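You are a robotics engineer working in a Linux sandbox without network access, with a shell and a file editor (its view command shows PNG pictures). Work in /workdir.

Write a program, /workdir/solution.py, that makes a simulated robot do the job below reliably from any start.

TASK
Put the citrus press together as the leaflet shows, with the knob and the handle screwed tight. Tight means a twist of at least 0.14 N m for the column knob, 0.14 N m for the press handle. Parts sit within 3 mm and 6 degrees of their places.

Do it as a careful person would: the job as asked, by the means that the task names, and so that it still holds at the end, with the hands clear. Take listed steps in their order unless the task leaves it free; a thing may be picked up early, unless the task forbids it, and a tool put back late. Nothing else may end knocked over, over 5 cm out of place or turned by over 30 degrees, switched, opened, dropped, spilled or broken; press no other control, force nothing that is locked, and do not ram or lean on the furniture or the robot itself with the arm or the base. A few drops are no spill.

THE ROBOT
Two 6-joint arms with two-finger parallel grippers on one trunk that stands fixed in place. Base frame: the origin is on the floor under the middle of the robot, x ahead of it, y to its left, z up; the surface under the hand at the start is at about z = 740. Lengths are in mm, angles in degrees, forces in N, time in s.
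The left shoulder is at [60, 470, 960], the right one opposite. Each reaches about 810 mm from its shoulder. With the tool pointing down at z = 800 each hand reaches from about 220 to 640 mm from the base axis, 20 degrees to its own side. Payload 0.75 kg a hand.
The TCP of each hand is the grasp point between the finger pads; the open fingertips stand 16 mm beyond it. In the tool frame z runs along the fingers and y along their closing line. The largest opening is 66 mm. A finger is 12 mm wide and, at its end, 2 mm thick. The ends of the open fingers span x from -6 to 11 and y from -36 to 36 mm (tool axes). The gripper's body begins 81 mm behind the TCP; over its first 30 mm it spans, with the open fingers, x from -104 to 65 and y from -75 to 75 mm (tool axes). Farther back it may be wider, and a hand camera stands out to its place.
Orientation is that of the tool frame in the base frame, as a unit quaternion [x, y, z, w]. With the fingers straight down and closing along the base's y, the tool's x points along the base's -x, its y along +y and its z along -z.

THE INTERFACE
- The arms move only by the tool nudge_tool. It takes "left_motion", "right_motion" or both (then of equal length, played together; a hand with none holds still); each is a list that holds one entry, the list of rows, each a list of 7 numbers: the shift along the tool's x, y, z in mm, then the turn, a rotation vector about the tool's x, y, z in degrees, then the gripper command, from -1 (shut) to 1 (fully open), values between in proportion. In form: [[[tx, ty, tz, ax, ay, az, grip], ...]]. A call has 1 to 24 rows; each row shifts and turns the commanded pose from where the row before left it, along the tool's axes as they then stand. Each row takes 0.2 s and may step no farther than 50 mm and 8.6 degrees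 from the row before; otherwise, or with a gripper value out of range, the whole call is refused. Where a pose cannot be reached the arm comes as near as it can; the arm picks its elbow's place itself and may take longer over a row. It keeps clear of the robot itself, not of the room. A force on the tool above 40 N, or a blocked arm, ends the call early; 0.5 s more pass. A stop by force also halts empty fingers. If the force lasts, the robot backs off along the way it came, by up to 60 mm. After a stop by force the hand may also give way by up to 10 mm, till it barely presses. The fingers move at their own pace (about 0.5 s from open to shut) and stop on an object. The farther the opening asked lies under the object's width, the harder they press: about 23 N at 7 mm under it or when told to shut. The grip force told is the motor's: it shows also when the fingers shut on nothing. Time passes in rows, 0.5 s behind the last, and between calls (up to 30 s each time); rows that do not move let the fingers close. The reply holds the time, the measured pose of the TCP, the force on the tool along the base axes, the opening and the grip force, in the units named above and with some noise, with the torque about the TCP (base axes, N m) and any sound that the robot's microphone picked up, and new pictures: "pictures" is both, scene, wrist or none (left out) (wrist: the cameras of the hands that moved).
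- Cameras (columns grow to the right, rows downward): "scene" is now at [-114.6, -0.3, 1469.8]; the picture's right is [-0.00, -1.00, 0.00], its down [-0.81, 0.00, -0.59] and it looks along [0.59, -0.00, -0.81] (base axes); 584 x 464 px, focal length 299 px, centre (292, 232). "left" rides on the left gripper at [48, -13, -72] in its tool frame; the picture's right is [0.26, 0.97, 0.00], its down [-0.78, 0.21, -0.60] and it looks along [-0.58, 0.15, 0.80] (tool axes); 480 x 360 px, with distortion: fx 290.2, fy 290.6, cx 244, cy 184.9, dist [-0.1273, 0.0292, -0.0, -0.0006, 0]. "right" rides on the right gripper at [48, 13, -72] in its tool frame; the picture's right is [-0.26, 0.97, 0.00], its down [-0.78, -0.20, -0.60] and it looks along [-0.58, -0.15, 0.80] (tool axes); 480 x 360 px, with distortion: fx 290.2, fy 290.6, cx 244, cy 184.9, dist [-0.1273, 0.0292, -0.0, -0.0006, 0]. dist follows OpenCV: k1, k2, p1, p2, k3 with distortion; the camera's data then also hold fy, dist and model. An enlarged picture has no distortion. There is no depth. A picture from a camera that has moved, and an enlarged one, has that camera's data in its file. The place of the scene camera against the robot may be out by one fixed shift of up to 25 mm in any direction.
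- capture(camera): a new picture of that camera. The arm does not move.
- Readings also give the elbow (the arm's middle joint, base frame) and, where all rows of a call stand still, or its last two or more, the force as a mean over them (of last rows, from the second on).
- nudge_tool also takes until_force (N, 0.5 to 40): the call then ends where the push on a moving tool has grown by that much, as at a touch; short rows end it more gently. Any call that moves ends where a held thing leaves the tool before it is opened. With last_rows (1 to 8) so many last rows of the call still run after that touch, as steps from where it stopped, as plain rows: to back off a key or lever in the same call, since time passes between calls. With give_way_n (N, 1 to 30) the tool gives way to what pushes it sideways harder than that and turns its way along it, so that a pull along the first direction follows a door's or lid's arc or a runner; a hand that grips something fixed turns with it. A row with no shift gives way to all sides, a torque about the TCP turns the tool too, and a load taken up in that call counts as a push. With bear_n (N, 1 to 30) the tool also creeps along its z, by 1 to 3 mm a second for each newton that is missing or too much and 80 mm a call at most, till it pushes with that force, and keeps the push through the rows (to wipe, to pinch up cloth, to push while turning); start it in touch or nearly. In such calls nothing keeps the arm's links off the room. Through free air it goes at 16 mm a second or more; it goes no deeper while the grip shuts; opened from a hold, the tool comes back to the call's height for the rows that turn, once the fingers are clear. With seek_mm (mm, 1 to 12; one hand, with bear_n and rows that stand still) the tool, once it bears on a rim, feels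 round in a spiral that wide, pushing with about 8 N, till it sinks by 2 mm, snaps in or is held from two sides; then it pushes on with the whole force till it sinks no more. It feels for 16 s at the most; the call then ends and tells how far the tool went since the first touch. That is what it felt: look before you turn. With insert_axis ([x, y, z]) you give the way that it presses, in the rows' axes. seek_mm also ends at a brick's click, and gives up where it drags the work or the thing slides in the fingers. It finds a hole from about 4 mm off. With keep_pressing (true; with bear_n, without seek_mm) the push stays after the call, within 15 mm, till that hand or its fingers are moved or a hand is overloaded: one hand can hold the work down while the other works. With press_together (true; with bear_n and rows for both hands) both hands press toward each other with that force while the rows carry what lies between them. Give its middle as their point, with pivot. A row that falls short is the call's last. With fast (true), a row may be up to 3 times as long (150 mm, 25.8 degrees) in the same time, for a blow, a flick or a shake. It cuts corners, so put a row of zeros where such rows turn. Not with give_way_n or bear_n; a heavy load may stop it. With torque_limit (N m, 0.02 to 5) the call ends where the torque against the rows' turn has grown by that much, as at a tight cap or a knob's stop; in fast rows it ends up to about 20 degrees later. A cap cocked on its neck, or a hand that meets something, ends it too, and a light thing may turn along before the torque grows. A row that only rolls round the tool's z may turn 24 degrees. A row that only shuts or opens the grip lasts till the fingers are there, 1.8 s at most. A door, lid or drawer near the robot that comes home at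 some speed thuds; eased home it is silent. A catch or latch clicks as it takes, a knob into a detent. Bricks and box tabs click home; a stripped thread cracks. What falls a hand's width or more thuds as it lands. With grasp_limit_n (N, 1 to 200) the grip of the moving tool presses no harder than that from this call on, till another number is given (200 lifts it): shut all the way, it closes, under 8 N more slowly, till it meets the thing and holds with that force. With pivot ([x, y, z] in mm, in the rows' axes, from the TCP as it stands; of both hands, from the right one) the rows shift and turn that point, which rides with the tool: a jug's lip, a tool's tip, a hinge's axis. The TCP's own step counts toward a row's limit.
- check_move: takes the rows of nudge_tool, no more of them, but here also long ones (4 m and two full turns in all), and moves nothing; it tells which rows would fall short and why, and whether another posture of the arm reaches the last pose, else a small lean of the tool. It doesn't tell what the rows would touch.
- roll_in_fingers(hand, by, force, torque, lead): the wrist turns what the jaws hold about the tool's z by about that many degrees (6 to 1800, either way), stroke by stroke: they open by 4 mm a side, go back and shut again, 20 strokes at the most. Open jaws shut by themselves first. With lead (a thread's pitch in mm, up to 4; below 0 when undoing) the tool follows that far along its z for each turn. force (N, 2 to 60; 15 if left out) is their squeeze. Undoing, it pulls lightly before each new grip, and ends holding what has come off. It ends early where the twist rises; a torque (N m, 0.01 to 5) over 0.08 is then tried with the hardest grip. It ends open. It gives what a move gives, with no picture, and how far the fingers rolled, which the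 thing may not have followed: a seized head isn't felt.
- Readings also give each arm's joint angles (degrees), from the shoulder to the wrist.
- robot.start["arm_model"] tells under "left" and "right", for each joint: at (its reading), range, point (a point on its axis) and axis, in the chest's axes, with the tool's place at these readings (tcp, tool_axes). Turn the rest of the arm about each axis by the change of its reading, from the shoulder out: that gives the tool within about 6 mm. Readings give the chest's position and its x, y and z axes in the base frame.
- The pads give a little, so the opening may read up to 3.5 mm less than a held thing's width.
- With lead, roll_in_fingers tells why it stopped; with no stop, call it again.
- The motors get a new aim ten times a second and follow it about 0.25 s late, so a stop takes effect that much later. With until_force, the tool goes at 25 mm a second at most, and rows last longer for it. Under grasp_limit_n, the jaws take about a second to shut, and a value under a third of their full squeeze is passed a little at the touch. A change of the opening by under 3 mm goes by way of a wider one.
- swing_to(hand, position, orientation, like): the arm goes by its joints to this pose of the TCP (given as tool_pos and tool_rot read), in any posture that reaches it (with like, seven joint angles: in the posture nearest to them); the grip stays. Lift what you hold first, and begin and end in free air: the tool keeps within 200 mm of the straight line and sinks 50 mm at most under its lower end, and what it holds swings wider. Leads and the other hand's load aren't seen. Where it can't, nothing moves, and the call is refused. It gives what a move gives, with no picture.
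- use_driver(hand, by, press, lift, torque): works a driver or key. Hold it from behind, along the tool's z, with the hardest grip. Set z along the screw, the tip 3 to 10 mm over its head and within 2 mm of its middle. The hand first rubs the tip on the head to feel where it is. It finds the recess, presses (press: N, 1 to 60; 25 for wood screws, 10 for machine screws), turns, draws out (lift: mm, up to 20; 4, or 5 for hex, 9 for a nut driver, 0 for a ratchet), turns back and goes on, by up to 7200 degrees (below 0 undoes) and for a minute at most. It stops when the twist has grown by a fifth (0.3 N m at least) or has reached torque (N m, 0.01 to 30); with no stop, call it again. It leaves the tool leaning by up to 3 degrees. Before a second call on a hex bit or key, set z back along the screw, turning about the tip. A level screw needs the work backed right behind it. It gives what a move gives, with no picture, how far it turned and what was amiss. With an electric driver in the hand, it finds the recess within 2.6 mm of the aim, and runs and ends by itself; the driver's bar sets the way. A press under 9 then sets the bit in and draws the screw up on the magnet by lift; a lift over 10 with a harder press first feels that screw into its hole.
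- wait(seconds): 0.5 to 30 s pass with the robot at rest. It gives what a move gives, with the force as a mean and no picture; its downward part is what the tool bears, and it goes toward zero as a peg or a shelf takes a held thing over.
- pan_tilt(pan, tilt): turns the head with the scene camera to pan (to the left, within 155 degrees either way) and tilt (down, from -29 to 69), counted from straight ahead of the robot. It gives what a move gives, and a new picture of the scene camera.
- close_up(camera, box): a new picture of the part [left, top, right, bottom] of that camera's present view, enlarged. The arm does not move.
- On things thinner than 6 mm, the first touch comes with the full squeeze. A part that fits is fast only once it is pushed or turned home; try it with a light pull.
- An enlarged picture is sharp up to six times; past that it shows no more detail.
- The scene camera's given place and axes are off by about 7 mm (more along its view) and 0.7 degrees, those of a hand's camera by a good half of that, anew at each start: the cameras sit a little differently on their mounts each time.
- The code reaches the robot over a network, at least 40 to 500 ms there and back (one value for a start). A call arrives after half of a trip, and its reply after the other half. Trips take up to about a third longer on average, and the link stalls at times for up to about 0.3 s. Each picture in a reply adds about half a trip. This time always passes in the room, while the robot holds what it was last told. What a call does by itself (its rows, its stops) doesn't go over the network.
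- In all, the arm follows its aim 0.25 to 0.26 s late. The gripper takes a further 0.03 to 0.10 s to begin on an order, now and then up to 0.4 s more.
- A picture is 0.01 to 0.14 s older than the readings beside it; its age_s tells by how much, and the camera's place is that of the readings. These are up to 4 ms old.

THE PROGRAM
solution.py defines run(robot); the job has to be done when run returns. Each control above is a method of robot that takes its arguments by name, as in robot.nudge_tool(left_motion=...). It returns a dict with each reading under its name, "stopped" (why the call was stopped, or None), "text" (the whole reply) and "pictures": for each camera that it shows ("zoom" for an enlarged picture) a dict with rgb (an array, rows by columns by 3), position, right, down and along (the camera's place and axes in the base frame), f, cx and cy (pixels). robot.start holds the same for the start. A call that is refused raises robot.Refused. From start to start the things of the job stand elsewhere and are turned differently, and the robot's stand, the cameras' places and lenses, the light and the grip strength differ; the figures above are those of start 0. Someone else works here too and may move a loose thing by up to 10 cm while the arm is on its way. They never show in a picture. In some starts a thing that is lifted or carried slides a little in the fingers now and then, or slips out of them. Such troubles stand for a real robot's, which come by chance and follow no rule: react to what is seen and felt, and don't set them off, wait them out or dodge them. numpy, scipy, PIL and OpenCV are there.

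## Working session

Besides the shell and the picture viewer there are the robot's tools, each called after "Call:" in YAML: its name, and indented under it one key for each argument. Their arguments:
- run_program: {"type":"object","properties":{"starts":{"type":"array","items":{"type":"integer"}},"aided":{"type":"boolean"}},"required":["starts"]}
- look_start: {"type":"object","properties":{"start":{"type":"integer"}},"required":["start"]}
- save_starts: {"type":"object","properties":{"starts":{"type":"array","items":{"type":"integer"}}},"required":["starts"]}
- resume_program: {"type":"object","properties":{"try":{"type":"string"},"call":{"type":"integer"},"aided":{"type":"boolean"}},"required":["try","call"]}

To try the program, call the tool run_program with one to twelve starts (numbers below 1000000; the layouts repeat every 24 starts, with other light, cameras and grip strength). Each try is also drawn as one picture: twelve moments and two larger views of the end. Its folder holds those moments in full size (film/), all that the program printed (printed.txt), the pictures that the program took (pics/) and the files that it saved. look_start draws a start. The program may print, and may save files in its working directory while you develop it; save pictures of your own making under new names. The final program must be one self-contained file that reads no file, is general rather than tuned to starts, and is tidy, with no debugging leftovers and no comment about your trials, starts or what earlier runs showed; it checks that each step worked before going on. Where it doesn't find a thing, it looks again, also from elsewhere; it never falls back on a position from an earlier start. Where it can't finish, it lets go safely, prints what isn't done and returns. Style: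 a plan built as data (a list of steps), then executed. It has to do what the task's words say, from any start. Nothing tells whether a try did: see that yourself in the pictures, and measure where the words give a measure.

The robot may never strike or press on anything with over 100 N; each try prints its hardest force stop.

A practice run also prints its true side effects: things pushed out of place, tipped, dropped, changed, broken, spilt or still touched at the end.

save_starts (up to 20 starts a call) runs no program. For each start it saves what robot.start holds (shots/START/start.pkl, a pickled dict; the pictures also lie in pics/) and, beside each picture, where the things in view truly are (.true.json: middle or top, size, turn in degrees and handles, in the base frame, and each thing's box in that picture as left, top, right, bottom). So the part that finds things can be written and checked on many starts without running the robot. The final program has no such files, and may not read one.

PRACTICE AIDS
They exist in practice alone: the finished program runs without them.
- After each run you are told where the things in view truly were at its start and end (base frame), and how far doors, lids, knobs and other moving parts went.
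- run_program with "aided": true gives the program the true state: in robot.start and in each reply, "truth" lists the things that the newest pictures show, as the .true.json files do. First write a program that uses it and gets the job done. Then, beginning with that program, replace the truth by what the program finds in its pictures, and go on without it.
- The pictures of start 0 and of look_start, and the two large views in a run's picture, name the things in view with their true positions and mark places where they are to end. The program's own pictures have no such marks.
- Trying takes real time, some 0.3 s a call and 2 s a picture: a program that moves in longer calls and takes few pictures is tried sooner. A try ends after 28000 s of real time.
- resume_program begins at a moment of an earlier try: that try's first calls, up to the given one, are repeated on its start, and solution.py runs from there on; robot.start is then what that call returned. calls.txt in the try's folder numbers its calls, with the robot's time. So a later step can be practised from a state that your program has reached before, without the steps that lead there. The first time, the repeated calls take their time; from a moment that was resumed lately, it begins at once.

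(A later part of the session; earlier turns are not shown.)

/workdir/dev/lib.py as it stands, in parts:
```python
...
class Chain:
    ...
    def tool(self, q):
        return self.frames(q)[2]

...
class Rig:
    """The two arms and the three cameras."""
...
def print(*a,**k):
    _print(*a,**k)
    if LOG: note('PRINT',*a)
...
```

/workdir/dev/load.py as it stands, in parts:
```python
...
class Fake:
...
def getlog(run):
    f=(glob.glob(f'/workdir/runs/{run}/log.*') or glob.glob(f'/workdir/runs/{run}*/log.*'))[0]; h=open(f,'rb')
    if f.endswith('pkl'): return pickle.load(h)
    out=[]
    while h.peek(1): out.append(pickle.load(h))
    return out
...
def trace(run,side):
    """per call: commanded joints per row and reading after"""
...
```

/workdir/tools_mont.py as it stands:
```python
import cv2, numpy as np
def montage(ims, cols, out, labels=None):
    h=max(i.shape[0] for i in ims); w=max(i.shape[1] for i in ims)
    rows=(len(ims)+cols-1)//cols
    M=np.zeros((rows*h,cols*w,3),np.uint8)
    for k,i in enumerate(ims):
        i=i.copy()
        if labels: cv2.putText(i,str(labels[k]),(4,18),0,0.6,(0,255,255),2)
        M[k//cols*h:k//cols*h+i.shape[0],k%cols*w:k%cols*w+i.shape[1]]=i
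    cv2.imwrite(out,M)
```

```bash
cd /workdir && cat dev/devtools.py dev/full.py dev/res.sh dev/res.py dev/n.sh dev/fs.py dev/r1.py dev/k1.py dev/load.py dev/ed.py dev/replay.py dev/plan1.py dev/allp.sh
```

```text
# ======== dev tools
import pickle, time, traceback, os
np.set_printoptions(precision=1,suppress=True,linewidth=190)
LOG=[]; SHEETS=[]; START=[]; CALLS=[0]; NOTEFILE=[]; BEFORE={}; T0=time.time()
class Rec:
    def __init__(s,robot):
        s._r=robot; s.start=robot.start; s.Refused=robot.Refused; s._f=open('log.stream','wb'); s._keep('start',{},robot.start)
    def _keep(s,name,k,r):
        pickle.dump((name,k,r),s._f); s._f.flush(); LOG.append((name,k,r if name in('start','pan_tilt') else {a:b for a,b in r.items() if a in('t','truth')}))
    def __getattr__(s,name):
        def f(**k):
            try: r=getattr(s._r,name)(**k)
            except s.Refused as e: note('REFUSED',name,e); raise
            s._keep(name,k,r); CALLS[0]+=1
            if r.get('stopped') or r.get('sound'): note('!!',name,r.get('stopped'),r.get('sound')); _print(CALLS[0],name,str(r.get('stopped'))[:70],r.get('sound'))
            return r
        return f
_print=print
def print(*a,**k):
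    _print(*a,**k)
    if LOG: note('PRINT',*a)
def now(): return next(r['t'] for _,_,r in LOG[::-1] if 't' in r)
def note(*a):
    if not LOG: return
    if not NOTEFILE: NOTEFILE.append(open('notes.txt','w'))
    _print(f'{CALLS[0]} {now():.0f}s',*a,file=NOTEFILE[0],flush=True)
def truth():
    t={}
    for _,_,r in LOG:
        for x in r.get('truth',[]): t[x['name']]=x
    return t
NAMES={'press base':'base','juice cup':'cup','spacer sleeve':'sleeve','ring bracket':'bracket','juice funnel':'funnel','strainer cone':'strainer','coil spring':'spring','press head':'head','column knob':'knob','press handle':'handle','drying ring':'drying ring','peg board':'peg board'}
def from_truth(tr):
    out={}
    for k,t in tr.items():
        if k=='leaflet': out[k]=Thing(k,shift(*t['centre'][:2],TABLE)@about('z',t['yaw']+90)@shift(-95))
        if k not in NAMES: continue
        n=NAMES[k]; yaw=t['yaw']-(90 if n in('base','bracket','head','peg board') else 0)+(90 if n=='peg board' else 0)
        out[n]=Thing(n,shift(*t['centre'])@about('z',yaw)@about('y',t.get('tilt',0))@shift(*-SHAPES[n].middle))
    return out
def draw(edges,size=460,gamma=.7,focus=None,pad=1.3):
    v=edges[0].view; P=np.concatenate([e.pixels for e in edges]) if focus is None else focus
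    if len(P)<2: P=np.array([[0,0],v.size])
    c=(P.min(0)+P.max(0))/2; r=max((P.max(0)-P.min(0)).max()/2*pad,40); k=size/2/r; M=np.array([[k,0,size/2-k*c[0]],[0,k,size/2-k*c[1]]])
    im=cv2.warpAffine((255*(v.rgb[...,::-1]/255.)**gamma).astype(np.uint8),M,(size,size),flags=cv2.INTER_CUBIC)
    for e in edges:
        for p,ss in zip(e.pixels,e.support()): cv2.circle(im,tuple(np.round((M[:,:2]@p+M[:,2])*8).astype(int).tolist()),7,(0,255,255) if ss>.4 else (255,0,255),-1,cv2.LINE_AA,3)
    return im
def sheet(ims,cols,name):
    ims=list(ims)+[np.zeros_like(ims[0])]*(-len(ims)%cols); cv2.imwrite(name,np.vstack([np.hstack(ims[i:i+cols]) for i in range(0,len(ims),cols)]))
def note_before(doubts):
    BEFORE.clear(); BEFORE.update({t.name:t.pose for t in doubts})
def note_fit(b,things,views,label,extra):
    if not LOG: return
    E=[[Edges(v,v.pose,t.mesh,t.where(v),screens(v,b.others(t.name)),2,300) for t in things] for v in views]
    if label=='sight':
        d=[np.r_[move(t.pose,t.mesh.middle)-move(BEFORE[t.name],t.mesh.middle),np.linalg.norm(to_twist(inverse(BEFORE[t.name])@t.pose)[3:])] for t in things]; extra=f'{extra} moved {d[0]} {d[1]}'
    note(label,things[0].name,extra,'like',*['/'.join(f'{100*likeness([e[i]]):.0f}' for e in E) for i in range(len(things))])
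    for j,e in enumerate(E):
        im=draw(e,400); cv2.putText(im,f'{CALLS[0]} {label} {things[0].name} {views[j].side}',(4,16),0,.5,(0,255,0),1); cv2.imwrite(f'fit_{CALLS[0]:04d}_{j}.jpg',im)
def note_survey(b,clues):
    note('survey',' '.join(f'{k[:4]}{t.score*100:.0f}'+(f'T{angle_between(t.pose[:3,2],np.array([0,0,1.])):.0f}' if t.pose[2,2]<.99 else '') for k,t in b.things.items() if k not in b.mounted),'missing',[k for k in LOOKS if k not in b.things],f'cpu {time.process_time():.0f} real {time.time()-T0:.0f}')
def note_plan(step,holds,cost):
    note('PLAN',step.part,*[f'{h.side[0].upper()}{angle_between(h.grip.pose[:3,2],np.array([0,0,-1.])):.0f}w{h.grip.width:.0f}' for h in holds[::2]],f'{cost:.1f}',holds[0].postures[min(4,len(holds[0].postures)-1)])
SEEN=[]
def note_trouble(b,step,trouble):
    SEEN.append((step.part,str(trouble))); note('trace',' < '.join(f.name for f in traceback.extract_tb(trouble.__traceback__)[::-1]))
    if SEEN.count(SEEN[-1])>=4: raise RuntimeError('same trouble 4 times')
def note_state(b,name):
    while os.path.exists(f'state_{name}.pkl'): name+='+'
    rig=b.rig; lens=[r['pictures']['scene'] for m,_,r in LOG if m=='pan_tilt'] or START[1:]
    d={k:v for k,v in b.__dict__.items() if k not in('rig','arms','things','table','grips')}
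    pickle.dump(dict(errors=rig.calibration.errors,start={k:v for k,v in START[0].items() if k!='truth'},n=CALLS[0],things={k:(t.name,t.pose,t.holder,t.score) for k,t in b.things.items()},
        arms={s:(a.aim,a.opening,a.learnt) for s,a in rig.arms.items()},lens=lens[-1],rest=d,table=b.table.sides,grips={s:g.__dict__ for s,g in b.grips.items()}),open(f'state_{name}.pkl','wb'))
    note('STATE',name)
def restore(robot,state):
    d=pickle.load(open(state,'rb')); START.extend([d['start'],d['lens']]); first=robot.start; robot.start=d['start']; CALLS[0]=d['n']
    rig=Rig(robot); rig.calibration.assume(d['errors']); rig.lenses['scene']=View(d['lens'])
    for s,a in rig.arms.items(): a.aim,a.opening,a.learnt=d['arms'][s]
    b=Fitter(rig); b.things={k:Thing(*v) for k,v in d['things'].items()}; b.__dict__.update(d['rest']); b.table=Outline.__new__(Outline); b.table.sides=d['table']; b.grips={s:Grip(**g) for s,g in d['grips'].items()}
    return b
def resume(robot,state):
    b=restore(robot,state); b.rig.call('wait',seconds=.5); return b
def guarded(f):
    def run(robot):
        rec=Rec(robot)
        try: f(rec)
        except Exception: print(traceback.format_exc()[-900:])
        note(f'END cpu {time.process_time():.0f} real {time.time()-T0:.0f} rss {__import__("resource").getrusage(0).ru_maxrss//1024}')
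    return run
_run=run
@guarded
def run(robot):
    START.append(robot.start); _run(robot)
#!/bin/bash
# usage: res.sh run state firstpart
cd /workdir; sed "s#STATEFILE#/workdir/runs/$1/state_$2.pkl#; s#FIRSTPART#$3#" dev/res.py > tmp/res.py; ./build.sh tmp/res.py; grep "STATE $2" runs/$1/notes.txt
STATE,FIRST='STATEFILE','FIRSTPART'
@guarded
def run(robot):
    b=resume(robot,STATE); pass
    names=[s.part for s in PLAN]
    for step in PLAN[names.index(FIRST):]: b.do(step)
    b.stand_down(); print('done')
#!/bin/bash
# usage: n.sh run from to  -> notes between call numbers
awk -v a=${2:-0} -v b=${3:-99999} '$1>=a && $1<=b' /workdir/runs/$1/notes.txt | sed 's/np.float64(\([^)]*\))/\1/g; s/  */ /g' | cut -c1-${4:-170}
import sys,glob,cv2,numpy as np
run=sys.argv[1]; fs=[]
for a in sys.argv[2:]:
    lo,hi=(map(int,a.split('-')) if '-' in a else (int(a),int(a)))
    fs+=[f for f in sorted(glob.glob(f'/workdir/runs/{run}/fit_*.jpg')) if lo<=int(f.split('fit_')[1][:4])<=hi]
ims=[cv2.imread(f) for f in fs][:12]; cols=min(4,len(ims)) if len(ims)!=6 else 3
ims+=[np.zeros_like(ims[0])]*(-len(ims)%cols)
cv2.imwrite('/workdir/tmp/a.png',np.vstack([np.hstack(ims[i:i+cols]) for i in range(0,len(ims),cols)]))
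from load import *
def bench(run,state):
    LOG=getlog(run); b=restore(Fake(LOG[0][2]),f'/workdir/runs/{run}/state_{state}.pkl')
    for n,k,r in LOG[:CALLS[0]+1]:
        if 'left_tool_pos' in r:
            for a in b.arms.values(): a.read(r)
    return b
if __name__=='__main__':
    b=bench('025_start14','c103'); b.park=lambda *a:None
    h,_=b.plan(PLAN[0]); print(h.postures); sp=b.space(h.side); q=h.postures[0]; a=b.arms[h.side]
    print(a.joints,sp.room(q,56,None,40),sp.room(a.joints,56,None,40)); print(a.chain.tool(q)); print({k:b.middle(t) for k,t in b.things.items()})
    for p in joint_way(a.joints,q)[::3]: print(p,np.array(sp.room(p,56,None,40)))
from load import *
import lib
def views_of(run,state,calls):
    LOG=getlog(run); b=restore(Fake(LOG[0][2]),f'/workdir/runs/{run}/state_{state}.pkl'); rig=b.rig; out={}
    for i,(n,k,r) in enumerate(LOG):
        if 'left_tool_pos' in r:
            for a in rig.arms.values(): a.read(r)
        if i in calls:
            for cam,p in r.get('pictures',{}).items(): out[i]=rig.placed(View(p),k['camera'])
    return b,out
if __name__=='__main__':
    data=[]
    for run in ('025_start1','025_start3','025_start0'):
        n=[int(l.split()[0]) for l in open(f'/workdir/runs/{run}/notes.txt') if 'sight knob' in l and l.split('like')[1].split()[0].count('/')==2][3:5]
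        for c in n:
            b,v=views_of(run,'head_on',range(c-2,c+1)); data.append((b,list(v.values())))
    print(len(data))
    def make(p):
        rs,zs,rk,z0,z1,rt,h,rb=p
        return Mesh([lathe([(0,0),(rs,0),(rs,zs),(rb,zs),(rk,z0),(rk,z1),(rt,h),(0,h)])])
    for b,v in data:
        head=b.things['head']; k=Thing('knob',head.pose@shift(-.5,0,54)); b.things['knob']=k
        fit({k:doubt(k.pose,3,3,2,1),head:doubt(head.pose,2,1,.5,.5)},v,b.things.values(),(12,6,3,2))
    def score(p,show=False):
        SHAPES['knob']=make(p); s=[]; ims=[]
        for b,v in data:
            k=Thing('knob',b.things['knob'].pose); head=Thing('head',b.things['head'].pose)
            e=fit({k:doubt(k.pose,3,3,2,1),head:doubt(head.pose,2,1,.5,.5)},v,[],(4,2),250); s.append(likeness(e[k]))
            if show: ims+=[draw([x],400) for x in e[k]]; print(to_twist(inverse(head.pose)@k.pose),likeness(e[k]),likeness(e[head]))
        if show: sheet(ims[:12],4,'/workdir/tmp/a.png')
        return np.mean(s)
    for prof in ([(11.8,0),(11.8,14),(15,14),(16,15.4),(16,26.6),(14.8,28.4),(0,28.4)],[(11.8,0),(11.8,14.6),(16,14.6),(16,28),(0,28)],
        [(11.8,0),(11.8,14.3),(15.4,14.3),(16,15.4),(16,26.4),(14.8,28.2),(0,28.2)],[(11.8,0),(11.8,14.3),(15.4,14.3),(16,15.4),(16,26.8),(15.2,28.2),(0,28.2)],[(11.4,0),(11.8,1),(11.8,14.1),(15.2,14.1),(16,15.4),(16,26.6),(15,28.3),(0,28.3)]):
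        make=lambda p: Mesh([lathe([(0,0),*p])]); print(score(prof))
    score(prof,True)
import pickle,sys,time,os,glob
sys.path.insert(0,'/workdir/dev'); sys.path.insert(0,'/workdir')
from lib import *
from tools_mont import montage
np.set_printoptions(precision=2,suppress=True,linewidth=170)
class Fake:
    def __init__(s,start): s.start=start
def getlog(run):
    f=(glob.glob(f'/workdir/runs/{run}/log.*') or glob.glob(f'/workdir/runs/{run}*/log.*'))[0]; h=open(f,'rb')
    if f.endswith('pkl'): return pickle.load(h)
    out=[]
    while h.peek(1): out.append(pickle.load(h))
    return out
def load(run,calibrate=True):
    LOG=getlog(run); run=os.path.basename(glob.glob(f'/workdir/runs/{run}*')[0])
    rig=Rig(Fake(LOG[0][2])); cal=rig.calibration
    scene=[];looks=[];truth={}
    for i,(n,k,r) in enumerate(LOG):
        if 'left_tool_pos' in r:
            for a in rig.arms.values(): a.read(r)
        for t in r.get('truth',[]): truth.setdefault(t['name'],t)
        if n=='start': continue
        for cam,p in r.get('pictures',{}).items():
            v=View(p); v.index=i; v.kind=cam
            if cam=='zoom': cam=k['camera']
            if cam!='scene': looks.append(v)
            elif v.kind=='zoom': scene.append(v)
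            rig.placed(v,cam)
    f=f'/workdir/runs/{run}/cal.npy'
    if calibrate and os.path.exists(f): cal.assume(np.load(f))
    elif calibrate:
        t=time.time(); g=cal.adjust(scene[:3],looks[:50] if run.startswith('004') else looks[:12 if run<'008' else 16]); np.save(f,cal.errors); print(run,g,round(time.time()-t,1),'s')
    for v in scene+looks: cal.place(v)
    return cal,scene,looks,truth
def trace(run,side):
    """per call: commanded joints per row and reading after"""
    LOG=getlog(run); rig=Rig(Fake(LOG[0][2])); a=rig.arms[side]; aim=a.reading; out=[]
    for i,(n,k,r) in enumerate(LOG):
        aims=None
        if n=='swing_to' and k['hand']==side: aim=np.array(k['like'])[JOINTS]; aims=[aim]
        if n=='nudge_tool' and side+'_motion' in k:
            aims=[]
            for row in k[side+'_motion'][0]: aim=a.told_chain.solve(a.told_chain.tool(aim)@from_twist(row[:6]),aim); aims.append(aim)
        if 'left_tool_pos' in r: a.read(r); out.append((i,n,r['t'],aims,aim,a.reading,r))
    return out
def gam(v,g=.7): return (255*(v.rgb[...,::-1]/255.)**g).astype(np.uint8)
import glob
def sub(f,a,b):
    f=glob.glob(f'/workdir/src/{f}*')[0]; s=open(f).read(); assert s.count(a)==1,(f,a,s.count(a)); open(f,'w').write(s.replace(a,b))
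def between(f,a,z,b):
    f=glob.glob(f'/workdir/src/{f}*')[0]; s=open(f).read(); assert s.count(a)==1,(f,a,s.count(a)); i=s.index(a); j=s.index(z,i+1) if z else len(s); open(f,'w').write(s[:i]+b+s[j:])
"""replay a run with its own solution.py up to a call and pickle the bench state: replay.py RUN CALL"""
import sys,pickle,importlib.util,os
run,N=sys.argv[1],int(sys.argv[2]); d=f'/workdir/runs/{run}'
spec=importlib.util.spec_from_file_location('sol',d+'/solution.py'); S=importlib.util.module_from_spec(spec); sys.modules['sol']=S; spec.loader.exec_module(S)
from load import getlog
L=getlog(run)
class Stop(BaseException): pass
class R:
    class Refused(Exception): pass
    start=L[0][2]; i=0
    def __getattr__(s,name):
        def f(**k):
            if s.i>=N: raise Stop
            s.i+=1; assert L[s.i][0]==name,(s.i,name,L[s.i][0]); return L[s.i][2]
        return f
os.system('rm -rf /workdir/tmp/rep'); os.makedirs('/workdir/tmp/rep'); os.chdir('/workdir/tmp/rep')
B=[]; init=S.Fitter.__init__
def keep(s,rig): init(s,rig); B.append(s)
S.Fitter.__init__=keep
rec=S.Rec(R()); S.START.append(rec.start)
try: S._run(rec)
except Stop: pass
os.chdir(d); S.note_state(B[0],f'c{N}'); print('saved',f'c{N}')
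from t25 import *
def d(h): T=h.grip.pose; return f'{h.side[0].upper()}{angle_between(T[:3,2],np.array([0,0,-1.])):.0f}w{h.grip.width:.0f}'
if __name__=='__main__':
  for n in map(int,sys.argv[1:]):
    cal,scene,looks,tr=data(n); table=table_outline(scene); rig=Rig(Fake(getlog(RUNS[n])[0][2])); rig.calibration=cal
    th={k:Thing(k,p) for k,p in pickle.load(open(f'../tmp/found{n}.pkl','rb')).items()}; line=f'{n}'
    if n==18: th['knob'].pose=shift(*move(th['knob'].pose,th['knob'].mesh.middle)[:2],TABLE)@SHAPES['knob'].resting(180); th['knob'].pose[:2,3]=402-7,-166+3
    for step in PLAN[:7]+sorted(PLAN[7:],key=lambda s:s.part!='knob'):
        name=step.part; part=PARTS[name]; t=time.time(); others=[t for t in th.values() if t.name!=name]
        spaces={s:Space(rig.arms[s],[(t.mesh,t.pose) for t in others]) for s in SIDES}; home=th[step.on].pose@shift(*step.at)
        ss=[Stance(th[name].pose),Stance(home@shift(z=step.thread),step.rise-step.thread)]
        h,c=Holds(part,part.grips,ss,spaces).carries()
        if c>3: h,c=Holds(part,part.grips,ss+free_stances(part,table,others),spaces).carries()
        line+=f'|{name[:3]} {"NONE" if h is None else ",".join(d(x) for x in h[::2])} {c:.1f}'+(f' {time.time()-t:.0f}s' if time.time()-t>10 else '')
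        th[name].pose=home
        if step.twist:
            t=time.time()
            try: h,arc=plan_strokes(part,home,spaces); line+=f' [{d(h)} {arc} {strain(spaces[h.side].chain,h.postures[2:]).max():.1f} {time.time()-t:.0f}s]'
            except Trouble: line+=' [NONE]'
    print(line,flush=True)
export OMP_NUM_THREADS=1 OPENBLAS_NUM_THREADS=1; (python3 plan1.py 0 1 2 3 4 5 6 7 8 9 10 11 > ../tmp/a.txt 2>&1 & python3 plan1.py 12 13 14 15 16 17 18 19 20 21 23 > ../tmp/b.txt 2>&1; wait); cat ../tmp/a.txt ../tmp/b.txt
```

```bash
cd /workdir && for r in 2 4 6 10 13 16 21 7 14 17 18 23; do echo "== $r"; grep -h "END\|twists\|PRINT" runs/030_start$r/notes.txt | cut -c1-140 | head -24; done; ls runs/030_start2 | grep -v fit_; du -sh runs; df -h /workdir | tail -1
```

```text
== 2
851 2054s twists [30. 21. 34. 29.]
870 2092s twists [54. 32. 31. 38.]
1105 2698s twists [20. 16. 20.  4.]
1122 2731s twists [20. 10. 19. 17.]
1139 2764s twists [24. 16. 20. 26.]
1146 2774s PRINT The press is put together.
1151 2789s END cpu 250 real 3852 rss 312
== 4
707 1239s PRINT With the knob: the knob does not look as it should.
987 1861s twists [32. 22. 24. 20.]
1006 1892s twists [34. 27. 24. 53.]
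1300 2487s twists [20. 28. 23. 46.]
1317 2514s twists [ 25.  25.  60. -17.]
1324 2520s PRINT The press is put together.
1329 2535s END cpu 268 real 3656 rss 308
== 6
435 827s PRINT With the strainer: the strainer is not where it was.
1100 2263s twists [16. 18. 34. 40.]
1117 2291s twists [26. 26. 46. 22.]
1367 2810s twists [34. 18. 26. 30.]
1384 2837s twists [13. 20. 21. 30.]
1391 2844s PRINT The press is put together.
1397 2860s END cpu 299 real 3946 rss 307
== 10
869 1643s twists [27. 19. 49. 60.]
887 1671s twists [41. 48. 41. 44.]
1125 2142s twists [11. 18. 20. 18.]
1146 2174s twists [22. 21.  6. 18.]
1153 2181s PRINT The press is put together.
1159 2197s END cpu 263 real 3275 rss 306
== 13
191 394s PRINT With the cup: the cup is not where it was.
989 1867s twists [50. 67. 42. 39.]
1006 1894s twists [54. 60. 34. 41.]
1270 2442s twists [30. 17. 18. 21.]
1287 2468s twists [21. 14. 20. 25.]
1294 2475s PRINT The press is put together.
1300 2490s END cpu 276 real 3674 rss 307
== 16
711 1167s PRINT With the knob: the hand has no room to put the knob down.
724 1183s PRINT With the knob: the hand has no room to put the knob down.
1188 2300s twists [25. 57. 22. 40.]
1205 2327s twists [43. 52. 38. 52.]
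1439 2835s twists [13. 23. 28. 19.]
1456 2861s twists [ 9. 15. 20. 23.]
1463 2868s PRINT The press is put together.
1469 2887s END cpu 263 real 4026 rss 309
== 21
934 1788s twists [25. 24. 42. 49.]
951 1815s twists [32. 38. 44. 61.]
1163 2303s twists [13. 16. 21. 22.]
1183 2335s twists [18. 32. 46. 19.]
1190 2342s PRINT The press is put together.
1195 2357s END cpu 278 real 3530 rss 300
== 7
194 410s PRINT With the cup: the cup is not where it was.
502 917s PRINT With the strainer: the right arm stopped: stopped in row 20 (right hand): the held thing left the tool; the commanded pose is
510 925s PRINT Also, the strainer is not in the hand.
524 951s PRINT With the strainer: the strainer is not at its place.
538 984s PRINT With the strainer: the strainer is not where it was.
552 1017s PRINT With the strainer: the strainer is not where it was.
566 1048s PRINT With the strainer: the strainer is not where it was.
580 1080s PRINT With the strainer: the strainer is not where it was.
580 1080s PRINT ^^^^^^^^^^
580 1080s END cpu 237 real 1800 rss 302
== 14
144 338s PRINT With the sleeve: the sleeve or its place does not look as it should.
178 408s PRINT With the sleeve: the sleeve or its place does not look as it should.
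190 434s PRINT With the sleeve: the left arm stopped: stopped in row 4 (left hand): the held thing left the tool; the commanded pose is now 
197 441s PRINT Also, the sleeve is not in the hand.
364 624s PRINT With the sleeve: the sleeve does not go on.
605 983s PRINT With the funnel: the funnel is not where it was.
758 1253s PRINT With the spring: the left arm stopped: stopped in row 8 (left hand): the held thing left the tool; the commanded pose is now
765 1259s PRINT Also, the spring is not in the hand.
822 1447s PRINT With the spring: no hand has room to bring the spring to its place.
836 1489s PRINT With the spring: no hand has room to bring the spring to its place.
852 1536s PRINT With the spring: no hand has room to bring the spring to its place.
868 1582s PRINT With the spring: no hand has room to bring the spring to its place.
868 1582s PRINT 686, in plan
868 1582s END cpu 488 real 2614 rss 305
== 17
171 349s PRINT With the sleeve: the sleeve jams.
173 352s PRINT Also, the sleeve jams.
174 353s PRINT With the sleeve: there is no free way for the left arm.
176 387s PRINT Also, the sleeve jams.
180 398s PRINT With the sleeve: there is no free way for the left arm.
182 431s PRINT Also, the sleeve jams.
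183 432s PRINT With the sleeve: there is no free way for the left arm.
185 466s PRINT Also, the sleeve jams.
186 467s PRINT With the sleeve: there is no free way for the left arm.
186 467s PRINT ile "solution.py", line 1500, in travel
186 467s END cpu 557 real 1666 rss 282
== 18
583 1088s PRINT With the head: the left arm stopped: stopped in row 1 (left hand): the held thing left the tool; the commanded pose is now t
667 1225s PRINT With the knob: no hand has room to bring the knob to its place.
681 1248s PRINT With the knob: no hand has room to bring the knob to its place.
695 1270s PRINT With the knob: no hand has room to bring the knob to its place.
709 1293s PRINT With the knob: no hand has room to bring the knob to its place.
709 1293s PRINT  1686, in plan
709 1293s END cpu 240 real 2053 rss 317
== 23
251 482s PRINT With the bracket: no hand has room to bring the bracket to its place.
265 507s PRINT With the bracket: no hand has room to bring the bracket to its place.
279 528s PRINT With the bracket: no hand has room to bring the bracket to its place.
293 550s PRINT With the bracket: no hand has room to bring the bracket to its place.
293 550s PRINT 86, in plan
293 550s END cpu 132 real 1060 rss 298
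calls.txt
film
film.png
log.stream
notes.txt
pics
printed.txt
solution.py
state_bracket_on.pkl
state_cup_on.pkl
state_funnel_on.pkl
state_handle_down.pkl
state_handle_on.pkl
state_handle_tight.pkl
state_head_on.pkl
state_knob_down.pkl
state_knob_on.pkl
state_knob_tight.pkl
state_sleeve_on.pkl
state_spring_on.pkl
state_start.pkl
state_strainer_on.pkl
4.3G	runs
/dev/vda        252G  5.8G   76G   8% /
```

```bash
cd /workdir && dev/n.sh 030_start17 60 186 200; python3 dev/fs.py 030_start17 150-172
```

```text
99 188s calibration {'left': 9, 'right': 9} 18
99 188s STATE start
103 208s base 0.69 [ 0.5 0.1 0.2 0. 0.1 -0.1]
103 208s survey leaf61 base70 peg 84 dryi90 hand90 brac86 head71 slee83 funn80T37 stra81 cup77 spri64 knob68 missing [] cpu 81 real 600
109 247s refit sleeve [85, 84, 83, 64, 83, 85] like 79/68
111 254s PLAN sleeve L72w36 1.1 [ 38.4 36.9 125.6 28.5 -57. -8.8]
119 273s refit sleeve [81] like 47/42
119 273s approach moved [ 1.3 0. -0. ]
126 286s at grip [ 1.5 1.8 0.2 -0.3 0.3 0.1]
127 287s gap 33.7 36
128 289s slide [ 0.4 0.6 -0.2]
129 292s slide [ 0. 0.5 -1.3]
132 293s refit sleeve [66] like 45/62
132 293s in hand [-0.1 1.9 -1.7 0.6 -0.1 -1.8]
132 293s bring [ 46.4 63.5 55.5 72.6 -27.9 -63.5] [ 46.5 46.4 36.7 132.1 -37.1 -131.5]
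138 307s refit sleeve [59] like 31/39
138 307s in hand [-0. 0.1 -0.4 -0.1 -1.2 0.6]
146 320s sight sleeve [ -0.1 -1.9 259.1 -1. -1.2 -0.4] moved [ 0. 0.4 -0. 2.4] [ 0.7 -0.7 -0. 0.1] like 24/43/9 35/46/0
151 324s sight sleeve [ -0.8 -0.1 245.4 -0.4 -0.7 0. ] moved [-0.5 -0.1 -0.2 0.8] [-0.3 -0. -0. 0.1] like 21/48/16 27/39/0
152 327s aim [ 1. 0.4 -3.2]
153 329s entry [0. 0.8 7.8]
157 330s sight sleeve [ -0.7 0.4 238.7 0.7 2.2 0.8] moved [ 0.4 -0.3 -0.5 1.7] [0.3 0.4 0.1 0.1] like 52/71/22 53/45/0
162 334s sight sleeve [ -0.8 -0.6 246.2 -0.5 -0.9 -0.7] moved [-0.1 0.2 0.1 1.2] [-0.2 -0.2 -0.3 0. ] like 27/60/16 38/47/0
163 337s aim [-0.3 -0.1 -1. ]
164 339s entry [-0.1 0.4 2.4]
168 340s sight sleeve [ 0.3 -0.3 233.5 -0.1 0.5 1.1] moved [ 0.1 0.1 -0.1 1. ] [0.4 0.3 0.1 0.1] like 49/59/13 48/37/0
169 344s slide [0.2 0.1 2.4]
170 346s slide [ 1. -0.2 6.9]
171 349s slide [ 1.9 0. 13.1]
171 349s PRINT With the sleeve: the sleeve jams.
171 349s trace slide < mount < fit_part < do
173 352s slide [ -1.6 0.9 -33.3]
173 352s PRINT Also, the sleeve jams.
174 353s PRINT With the sleeve: there is no free way for the left arm.
174 353s trace travel < park < survey < fit_part < do
176 387s slide [ -1.1 0.4 -35.8]
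176 387s PRINT Also, the sleeve jams.
180 398s bring [ 17.5 36.8 128.5 -61.9 -65.6 11.5] [ 17.5 25.6 130.9 -65.9 -61.7 20.3]
180 398s PRINT With the sleeve: there is no free way for the left arm.
180 398s trace travel < bring < set_down < put_aside < do
182 431s slide [ -0.6 0.2 -23.1]
182 431s PRINT Also, the sleeve jams.
183 432s PRINT With the sleeve: there is no free way for the left arm.
183 432s trace travel < park < survey < fit_part < do
185 466s slide [ -0.7 0.6 -18.6]
185 466s PRINT Also, the sleeve jams.
186 467s bring [ 17.5 36.8 128.5 -61.9 -65.6 11.5] [ 17.5 25.6 130.9 -65.9 -61.7 20.3]
186 467s PRINT With the sleeve: there is no free way for the left arm.
186 467s trace travel < bring < set_down < put_aside < do
186 467s PRINT ile "solution.py", line 1500, in travel
186 467s END cpu 557 real 1666 rss 282
```

View /workdir/tmp/a.png

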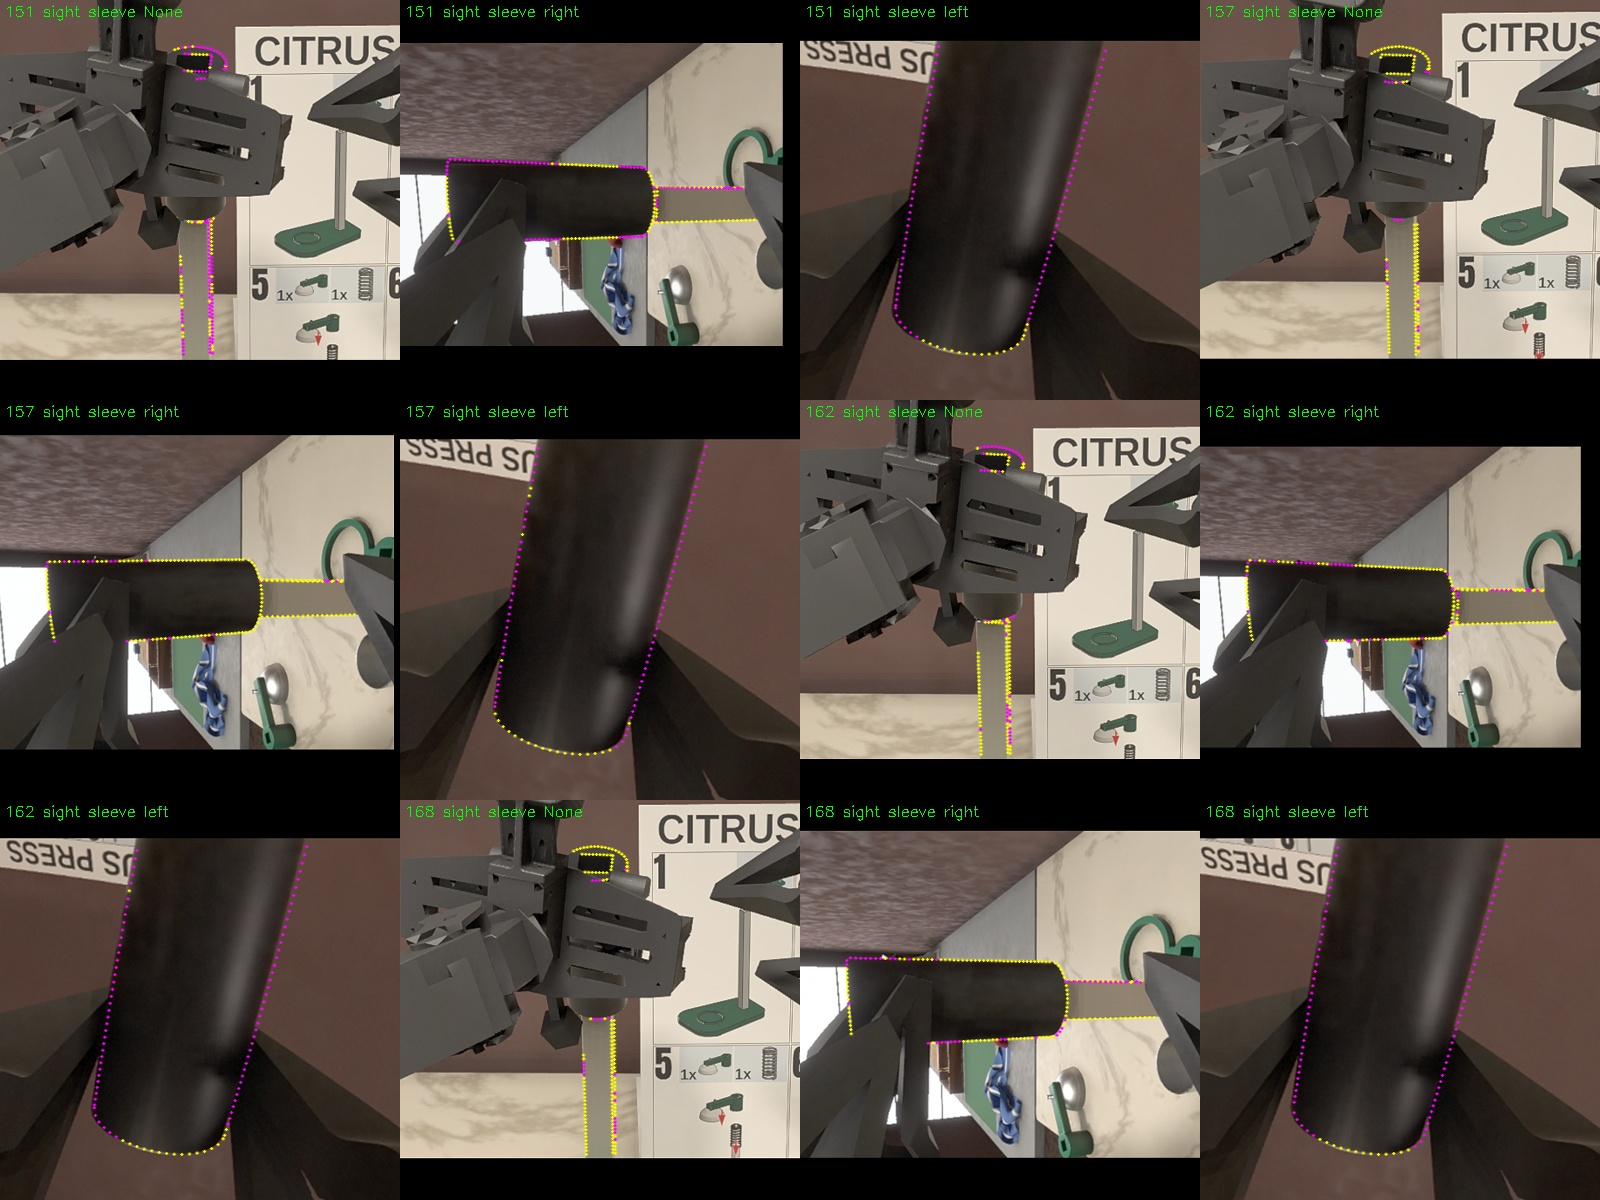

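```bash
cd /workdir/dev && cat > ../tmp/t.py <<'E'
import sys; sys.path.insert(0,'/workdir/dev')
from load import *
run,side,a,b=sys.argv[1],sys.argv[2],int(sys.argv[3]),int(sys.argv[4])
tr=trace(run,side); L=getlog(run); ch=Rig(Fake(L[0][2])).arms[side].told_chain
for i,n,t,aims,aim,rd,r in tr:
    if a<=i<=b and n not in('capture','close_up'):
        print(i,n,round(t),'F',np.array(r[side+'_wrist_force']),'T',np.array(r[side+'_ft_torque']),'gap',r[side+'_finger_gap'],'q',rd.round(1),'aim-q',(aim-rd).round(1),'z',ch.tool(rd)[2,3].round(0), r.get('stopped') or '')
E
cp ../tmp/t.py q.py; python3 q.py 030_start17 left 160 186; cat ../runs/030_start17/printed.txt | tail -5
```

```text
163 nudge_tool 337 F [-7.2  9.5 -5. ] T [-0.1  -0.07 -0.15] gap 33.5 q [  46.    46.2   42.9  124.9  -31.9 -119.6] aim-q [ 0.1 -1.8 -0.5 -0.8  0.1  0.7] z 1072.0 
164 nudge_tool 339 F [-4.7  5.6 -1.8] T [-0.15 -0.03 -0.17] gap 33.5 q [  46.1   46.    45.3  121.2  -30.7 -115.3] aim-q [ 0.  -1.7 -0.4 -0.4  0.2  0.3] z 1062.0 
165 wait 340 F [-3.4  4.1 -1.9] T [-0.13 -0.06 -0.19] gap 33.5 q [  46.1   46.1   45.2  121.2  -30.8 -115.2] aim-q [ 0.  -1.7 -0.3 -0.4  0.3  0.3] z 1062.0 
169 nudge_tool 344 F [ 1.7 -3.5 -0.2] T [0.13 0.14 0.23] gap 33.5 q [  45.6   46.8   51.2  112.2  -26.5 -104.8] aim-q [ 0.  -1.8 -0.3 -0.2  0.2  0.2] z 1022.0 
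170 nudge_tool 346 F [-2.9  1.9  0.6] T [ 0.01 -0.04 -0.24] gap 33.5 q [ 45.7  48.7  54.5 101.5 -25.2 -93. ] aim-q [-0.1 -1.7  0.1 -0.3  0.5  0.5] z 987.0 
171 nudge_tool 349 F [-3.8  2.5  2.8] T [ 0.13 -0.02 -0.19] gap 33.5 q [ 45.5  51.1  56.6  91.8 -24.3 -82.4] aim-q [ 0.1 -1.1  0.  -0.7  0.1  1.2] z 953.0 
172 swing_to 350 F [-8.2  7.9  1. ] T [-0.18 -0.02 -0.5 ] gap 33.5 q [ 45.5  51.1  56.5  92.3 -24.4 -82.8] aim-q [ 0.  -1.8 -0.4 -0.9  0.   0.5] z 953.0 
173 nudge_tool 352 F [  7.3  -3.9 -12.3] T [-0.49 -0.15 -0.52] gap 33.5 q [ 45.4  50.9  55.  101.8 -24.6 -92.1] aim-q [ 0.1 -4.1 -1.  -0.7 -0.3 -0.9] z 955.0 
174 swing_to 353 F [  5.9  -4.3 -13.2] T [-0.39 -0.01 -0.48] gap 33.5 q [ 45.4  50.9  54.9 102.2 -24.6 -92.5] aim-q [ 0.1 -4.  -1.  -1.1 -0.3 -0.5] z 955.0 
175 swing_to 384 F [ 3.1 -3.3  2. ] T [ 0.02 -0.15 -0.04] gap 33.5 q [ 45.4  50.3  55.  101.4 -24.6 -92.1] aim-q [ 0.  -1.3 -0.4  0.4  0.1 -0.3] z 963.0 
176 nudge_tool 387 F [  6.4  -6.5 -11.3] T [-0.4  -0.13 -0.33] gap 33.5 q [  45.4   50.3   51.9  113.1  -26.3 -103.8] aim-q [ 0.1 -4.3 -0.9 -0.7  0.  -1. ] z 970.0 
177 swing_to 388 F [  6.7  -5.5 -12.3] T [-0.27 -0.04 -0.28] gap 33.5 q [  45.3   50.2   52.   113.4  -26.3 -104.1] aim-q [ 0.1 -4.2 -1.  -1.  -0.  -0.7] z 971.0 
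178 nudge_tool 393 F [  6.9  -5.9 -11.9] T [-0.19  0.11 -0.24] gap 33.5 q [  45.3   50.1   51.9  113.4  -26.3 -104.2] aim-q [ 0.1 -4.1 -0.9 -1.  -0.  -0.5] z 973.0 
179 nudge_tool 397 F [  6.3  -5.2 -11. ] T [-0.21  0.13 -0.24] gap 33.5 q [  45.3   49.9   51.9  113.5  -26.3 -104.4] aim-q [ 0.1 -3.9 -0.9 -1.   0.  -0.4] z 976.0 
180 swing_to 398 F [  6.4  -6.2 -10.4] T [-0.2   0.11 -0.19] gap 33.5 q [  45.3   49.8   51.9  113.5  -26.3 -104.4] aim-q [ 0.1 -3.9 -0.9 -1.1 -0.  -0.4] z 976.0 
181 swing_to 429 F [-0.7  0.9  0.8] T [0.17 0.08 0.14] gap 33.4 q [  45.4   49.    51.7  113.4  -26.4 -104.8] aim-q [ 0.  -1.1 -0.2 -0.3  0.2  0.5] z 987.0 
182 nudge_tool 431 F [ 5.4 -6.7 -7.8] T [-0.27  0.3  -0.19] gap 33.3 q [  45.3   49.1   48.2  122.7  -29.  -114.3] aim-q [ 0.1 -3.3 -0.8 -1.   0.2 -0.3] z 1000.0 
183 swing_to 432 F [ 4.6 -4.5 -8.9] T [-0.25  0.22 -0.14] gap 33.2 q [  45.3   49.1   48.1  122.7  -29.  -114.3] aim-q [ 0.1 -3.3 -0.8 -1.   0.2 -0.3] z 1000.0 
184 swing_to 463 F [ 4.4 -4.   0.4] T [-0.1   0.06 -0.27] gap 33.2 q [  45.3   48.8   48.   122.5  -29.1 -114.4] aim-q [ 0.  -1.6 -0.3 -0.2  0.3  0.2] z 1005.0 
185 nudge_tool 466 F [-10.1  11.9 -10. ] T [-0.25 -0.18 -0.3 ] gap 33.2 q [  45.3   49.    41.8  132.6  -33.8 -125.4] aim-q [ 0.1 -2.7 -1.3 -0.8  0.2 -0.2] z 1031.0 
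186 swing_to 467 F [-9.  10.6 -9.8] T [-0.22 -0.08 -0.37] gap 33.2 q [  45.3   49.    41.7  132.6  -33.8 -125.5] aim-q [ 0.1 -2.7 -1.2 -0.9  0.2 -0.2] z 1031.0 
  File "solution.py", line 2115, in note_trouble
    if SEEN.count(SEEN[-1])>=4: raise RuntimeError('same trouble 4 times')
                                ^^^^^^^^^^^^^^^^^^^^^^^^^^^^^^^^^^^^^^^^^^
RuntimeError: same trouble 4 times
```

View /workdir/runs/030_start17/film.png

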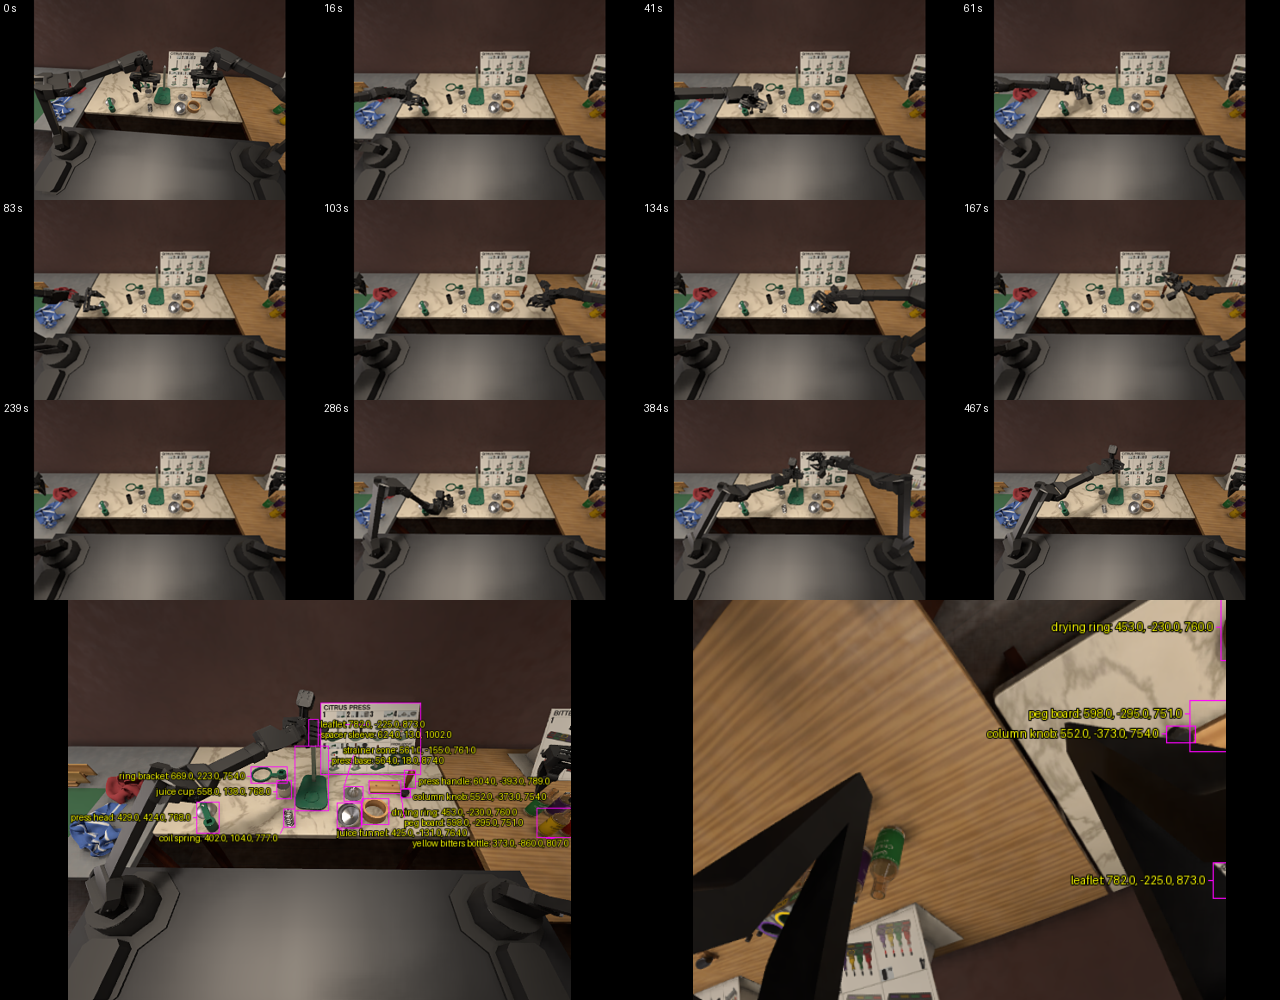

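```bash
cd /workdir && cat > dev/slides.py <<'E'
import sys,glob,re
for f in sorted(glob.glob(f'/workdir/runs/{sys.argv[1]}*/notes.txt')):
    out=[];part=None;prev=None
    for l in open(f):
        w=l.split()
        if len(w)<3: continue
        if w[2]=='PLAN': part=w[3]+':'+w[4]
        if w[2]=='slide':
            z=float(re.findall(r'[-\d.]+',l.split('slide')[1])[2])
            if prev!='slide': out.append(f'| {part}' if prev in('sight',) else None)
            if out[-1] is not None: out.append(f'{z:.0f}')
        prev=w[2]
    print(f.split('/')[3][4:],*[o for o in out if o and not any(k in o for k in ('xx',))])
E
python3 dev/slides.py 030 | sed 's/| \(cup\|funnel\|strainer\)[^|]*//g'
```

```text
start10 | sleeve:L60w36 1 1 1 1 3 3 | bracket:L54w42 1 -3 -0 3 | spring:L36w35 2 0 4 | head:L54w22 4
start13 | sleeve:L60w36 -0 -1 -1 -1 -1 2 | bracket:L54w42 -2 -1 -1 3 | spring:L54w35 0 0 4 | head:L54w22 3
start14 | sleeve:L60w36 -0 1 1 -0 0 3 | bracket:L54w42 -2 -2 2 4 
start16 | sleeve:L72w36 -1 -1 1 -0 -2 3 | bracket:L54w42 -1 -3 2 3 | spring:L66w35 -2 -2 5 | head:L60w22 4
start17 | sleeve:L72w36 2 7 13
start18 | sleeve:L60w36 2 1 -0 0 0 3 | bracket:L54w42 -1 -0 -2 3 | spring:L36w35 -0 0 4 | head:L18w22 3
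start2 | sleeve:R54w36 0 -2 -2 -2 -3 2 | bracket:L54w42 -3 -2 -1 3 | spring:L66w35 2 1 2 | head:L66w22 4
start21 | sleeve:L78w36 0 1 -1 1 -0 3 | bracket:L54w42 1 -1 -1 3 | spring:L126w35 0 -1 5 | head:L48w22 4
start23 | sleeve:L72w36 3 4 6 4 -2 3
start4 | sleeve:L60w36 1 1 1 3 -0 3 | bracket:L48w42 -1 -2 -0 3 | spring:L60w35 1 1 4 | head:L36w22 3
start6 | sleeve:R60w36 -1 -2 1 -4 -2 3 | bracket:L54w42 -1 -1 -1 4 | spring:L120w35 0 -1 6 | head:L60w22 4
start7 | sleeve:L72w36 -0 -2 -1 -2 1 3 | bracket:L54w42 0 0 2 4 
```

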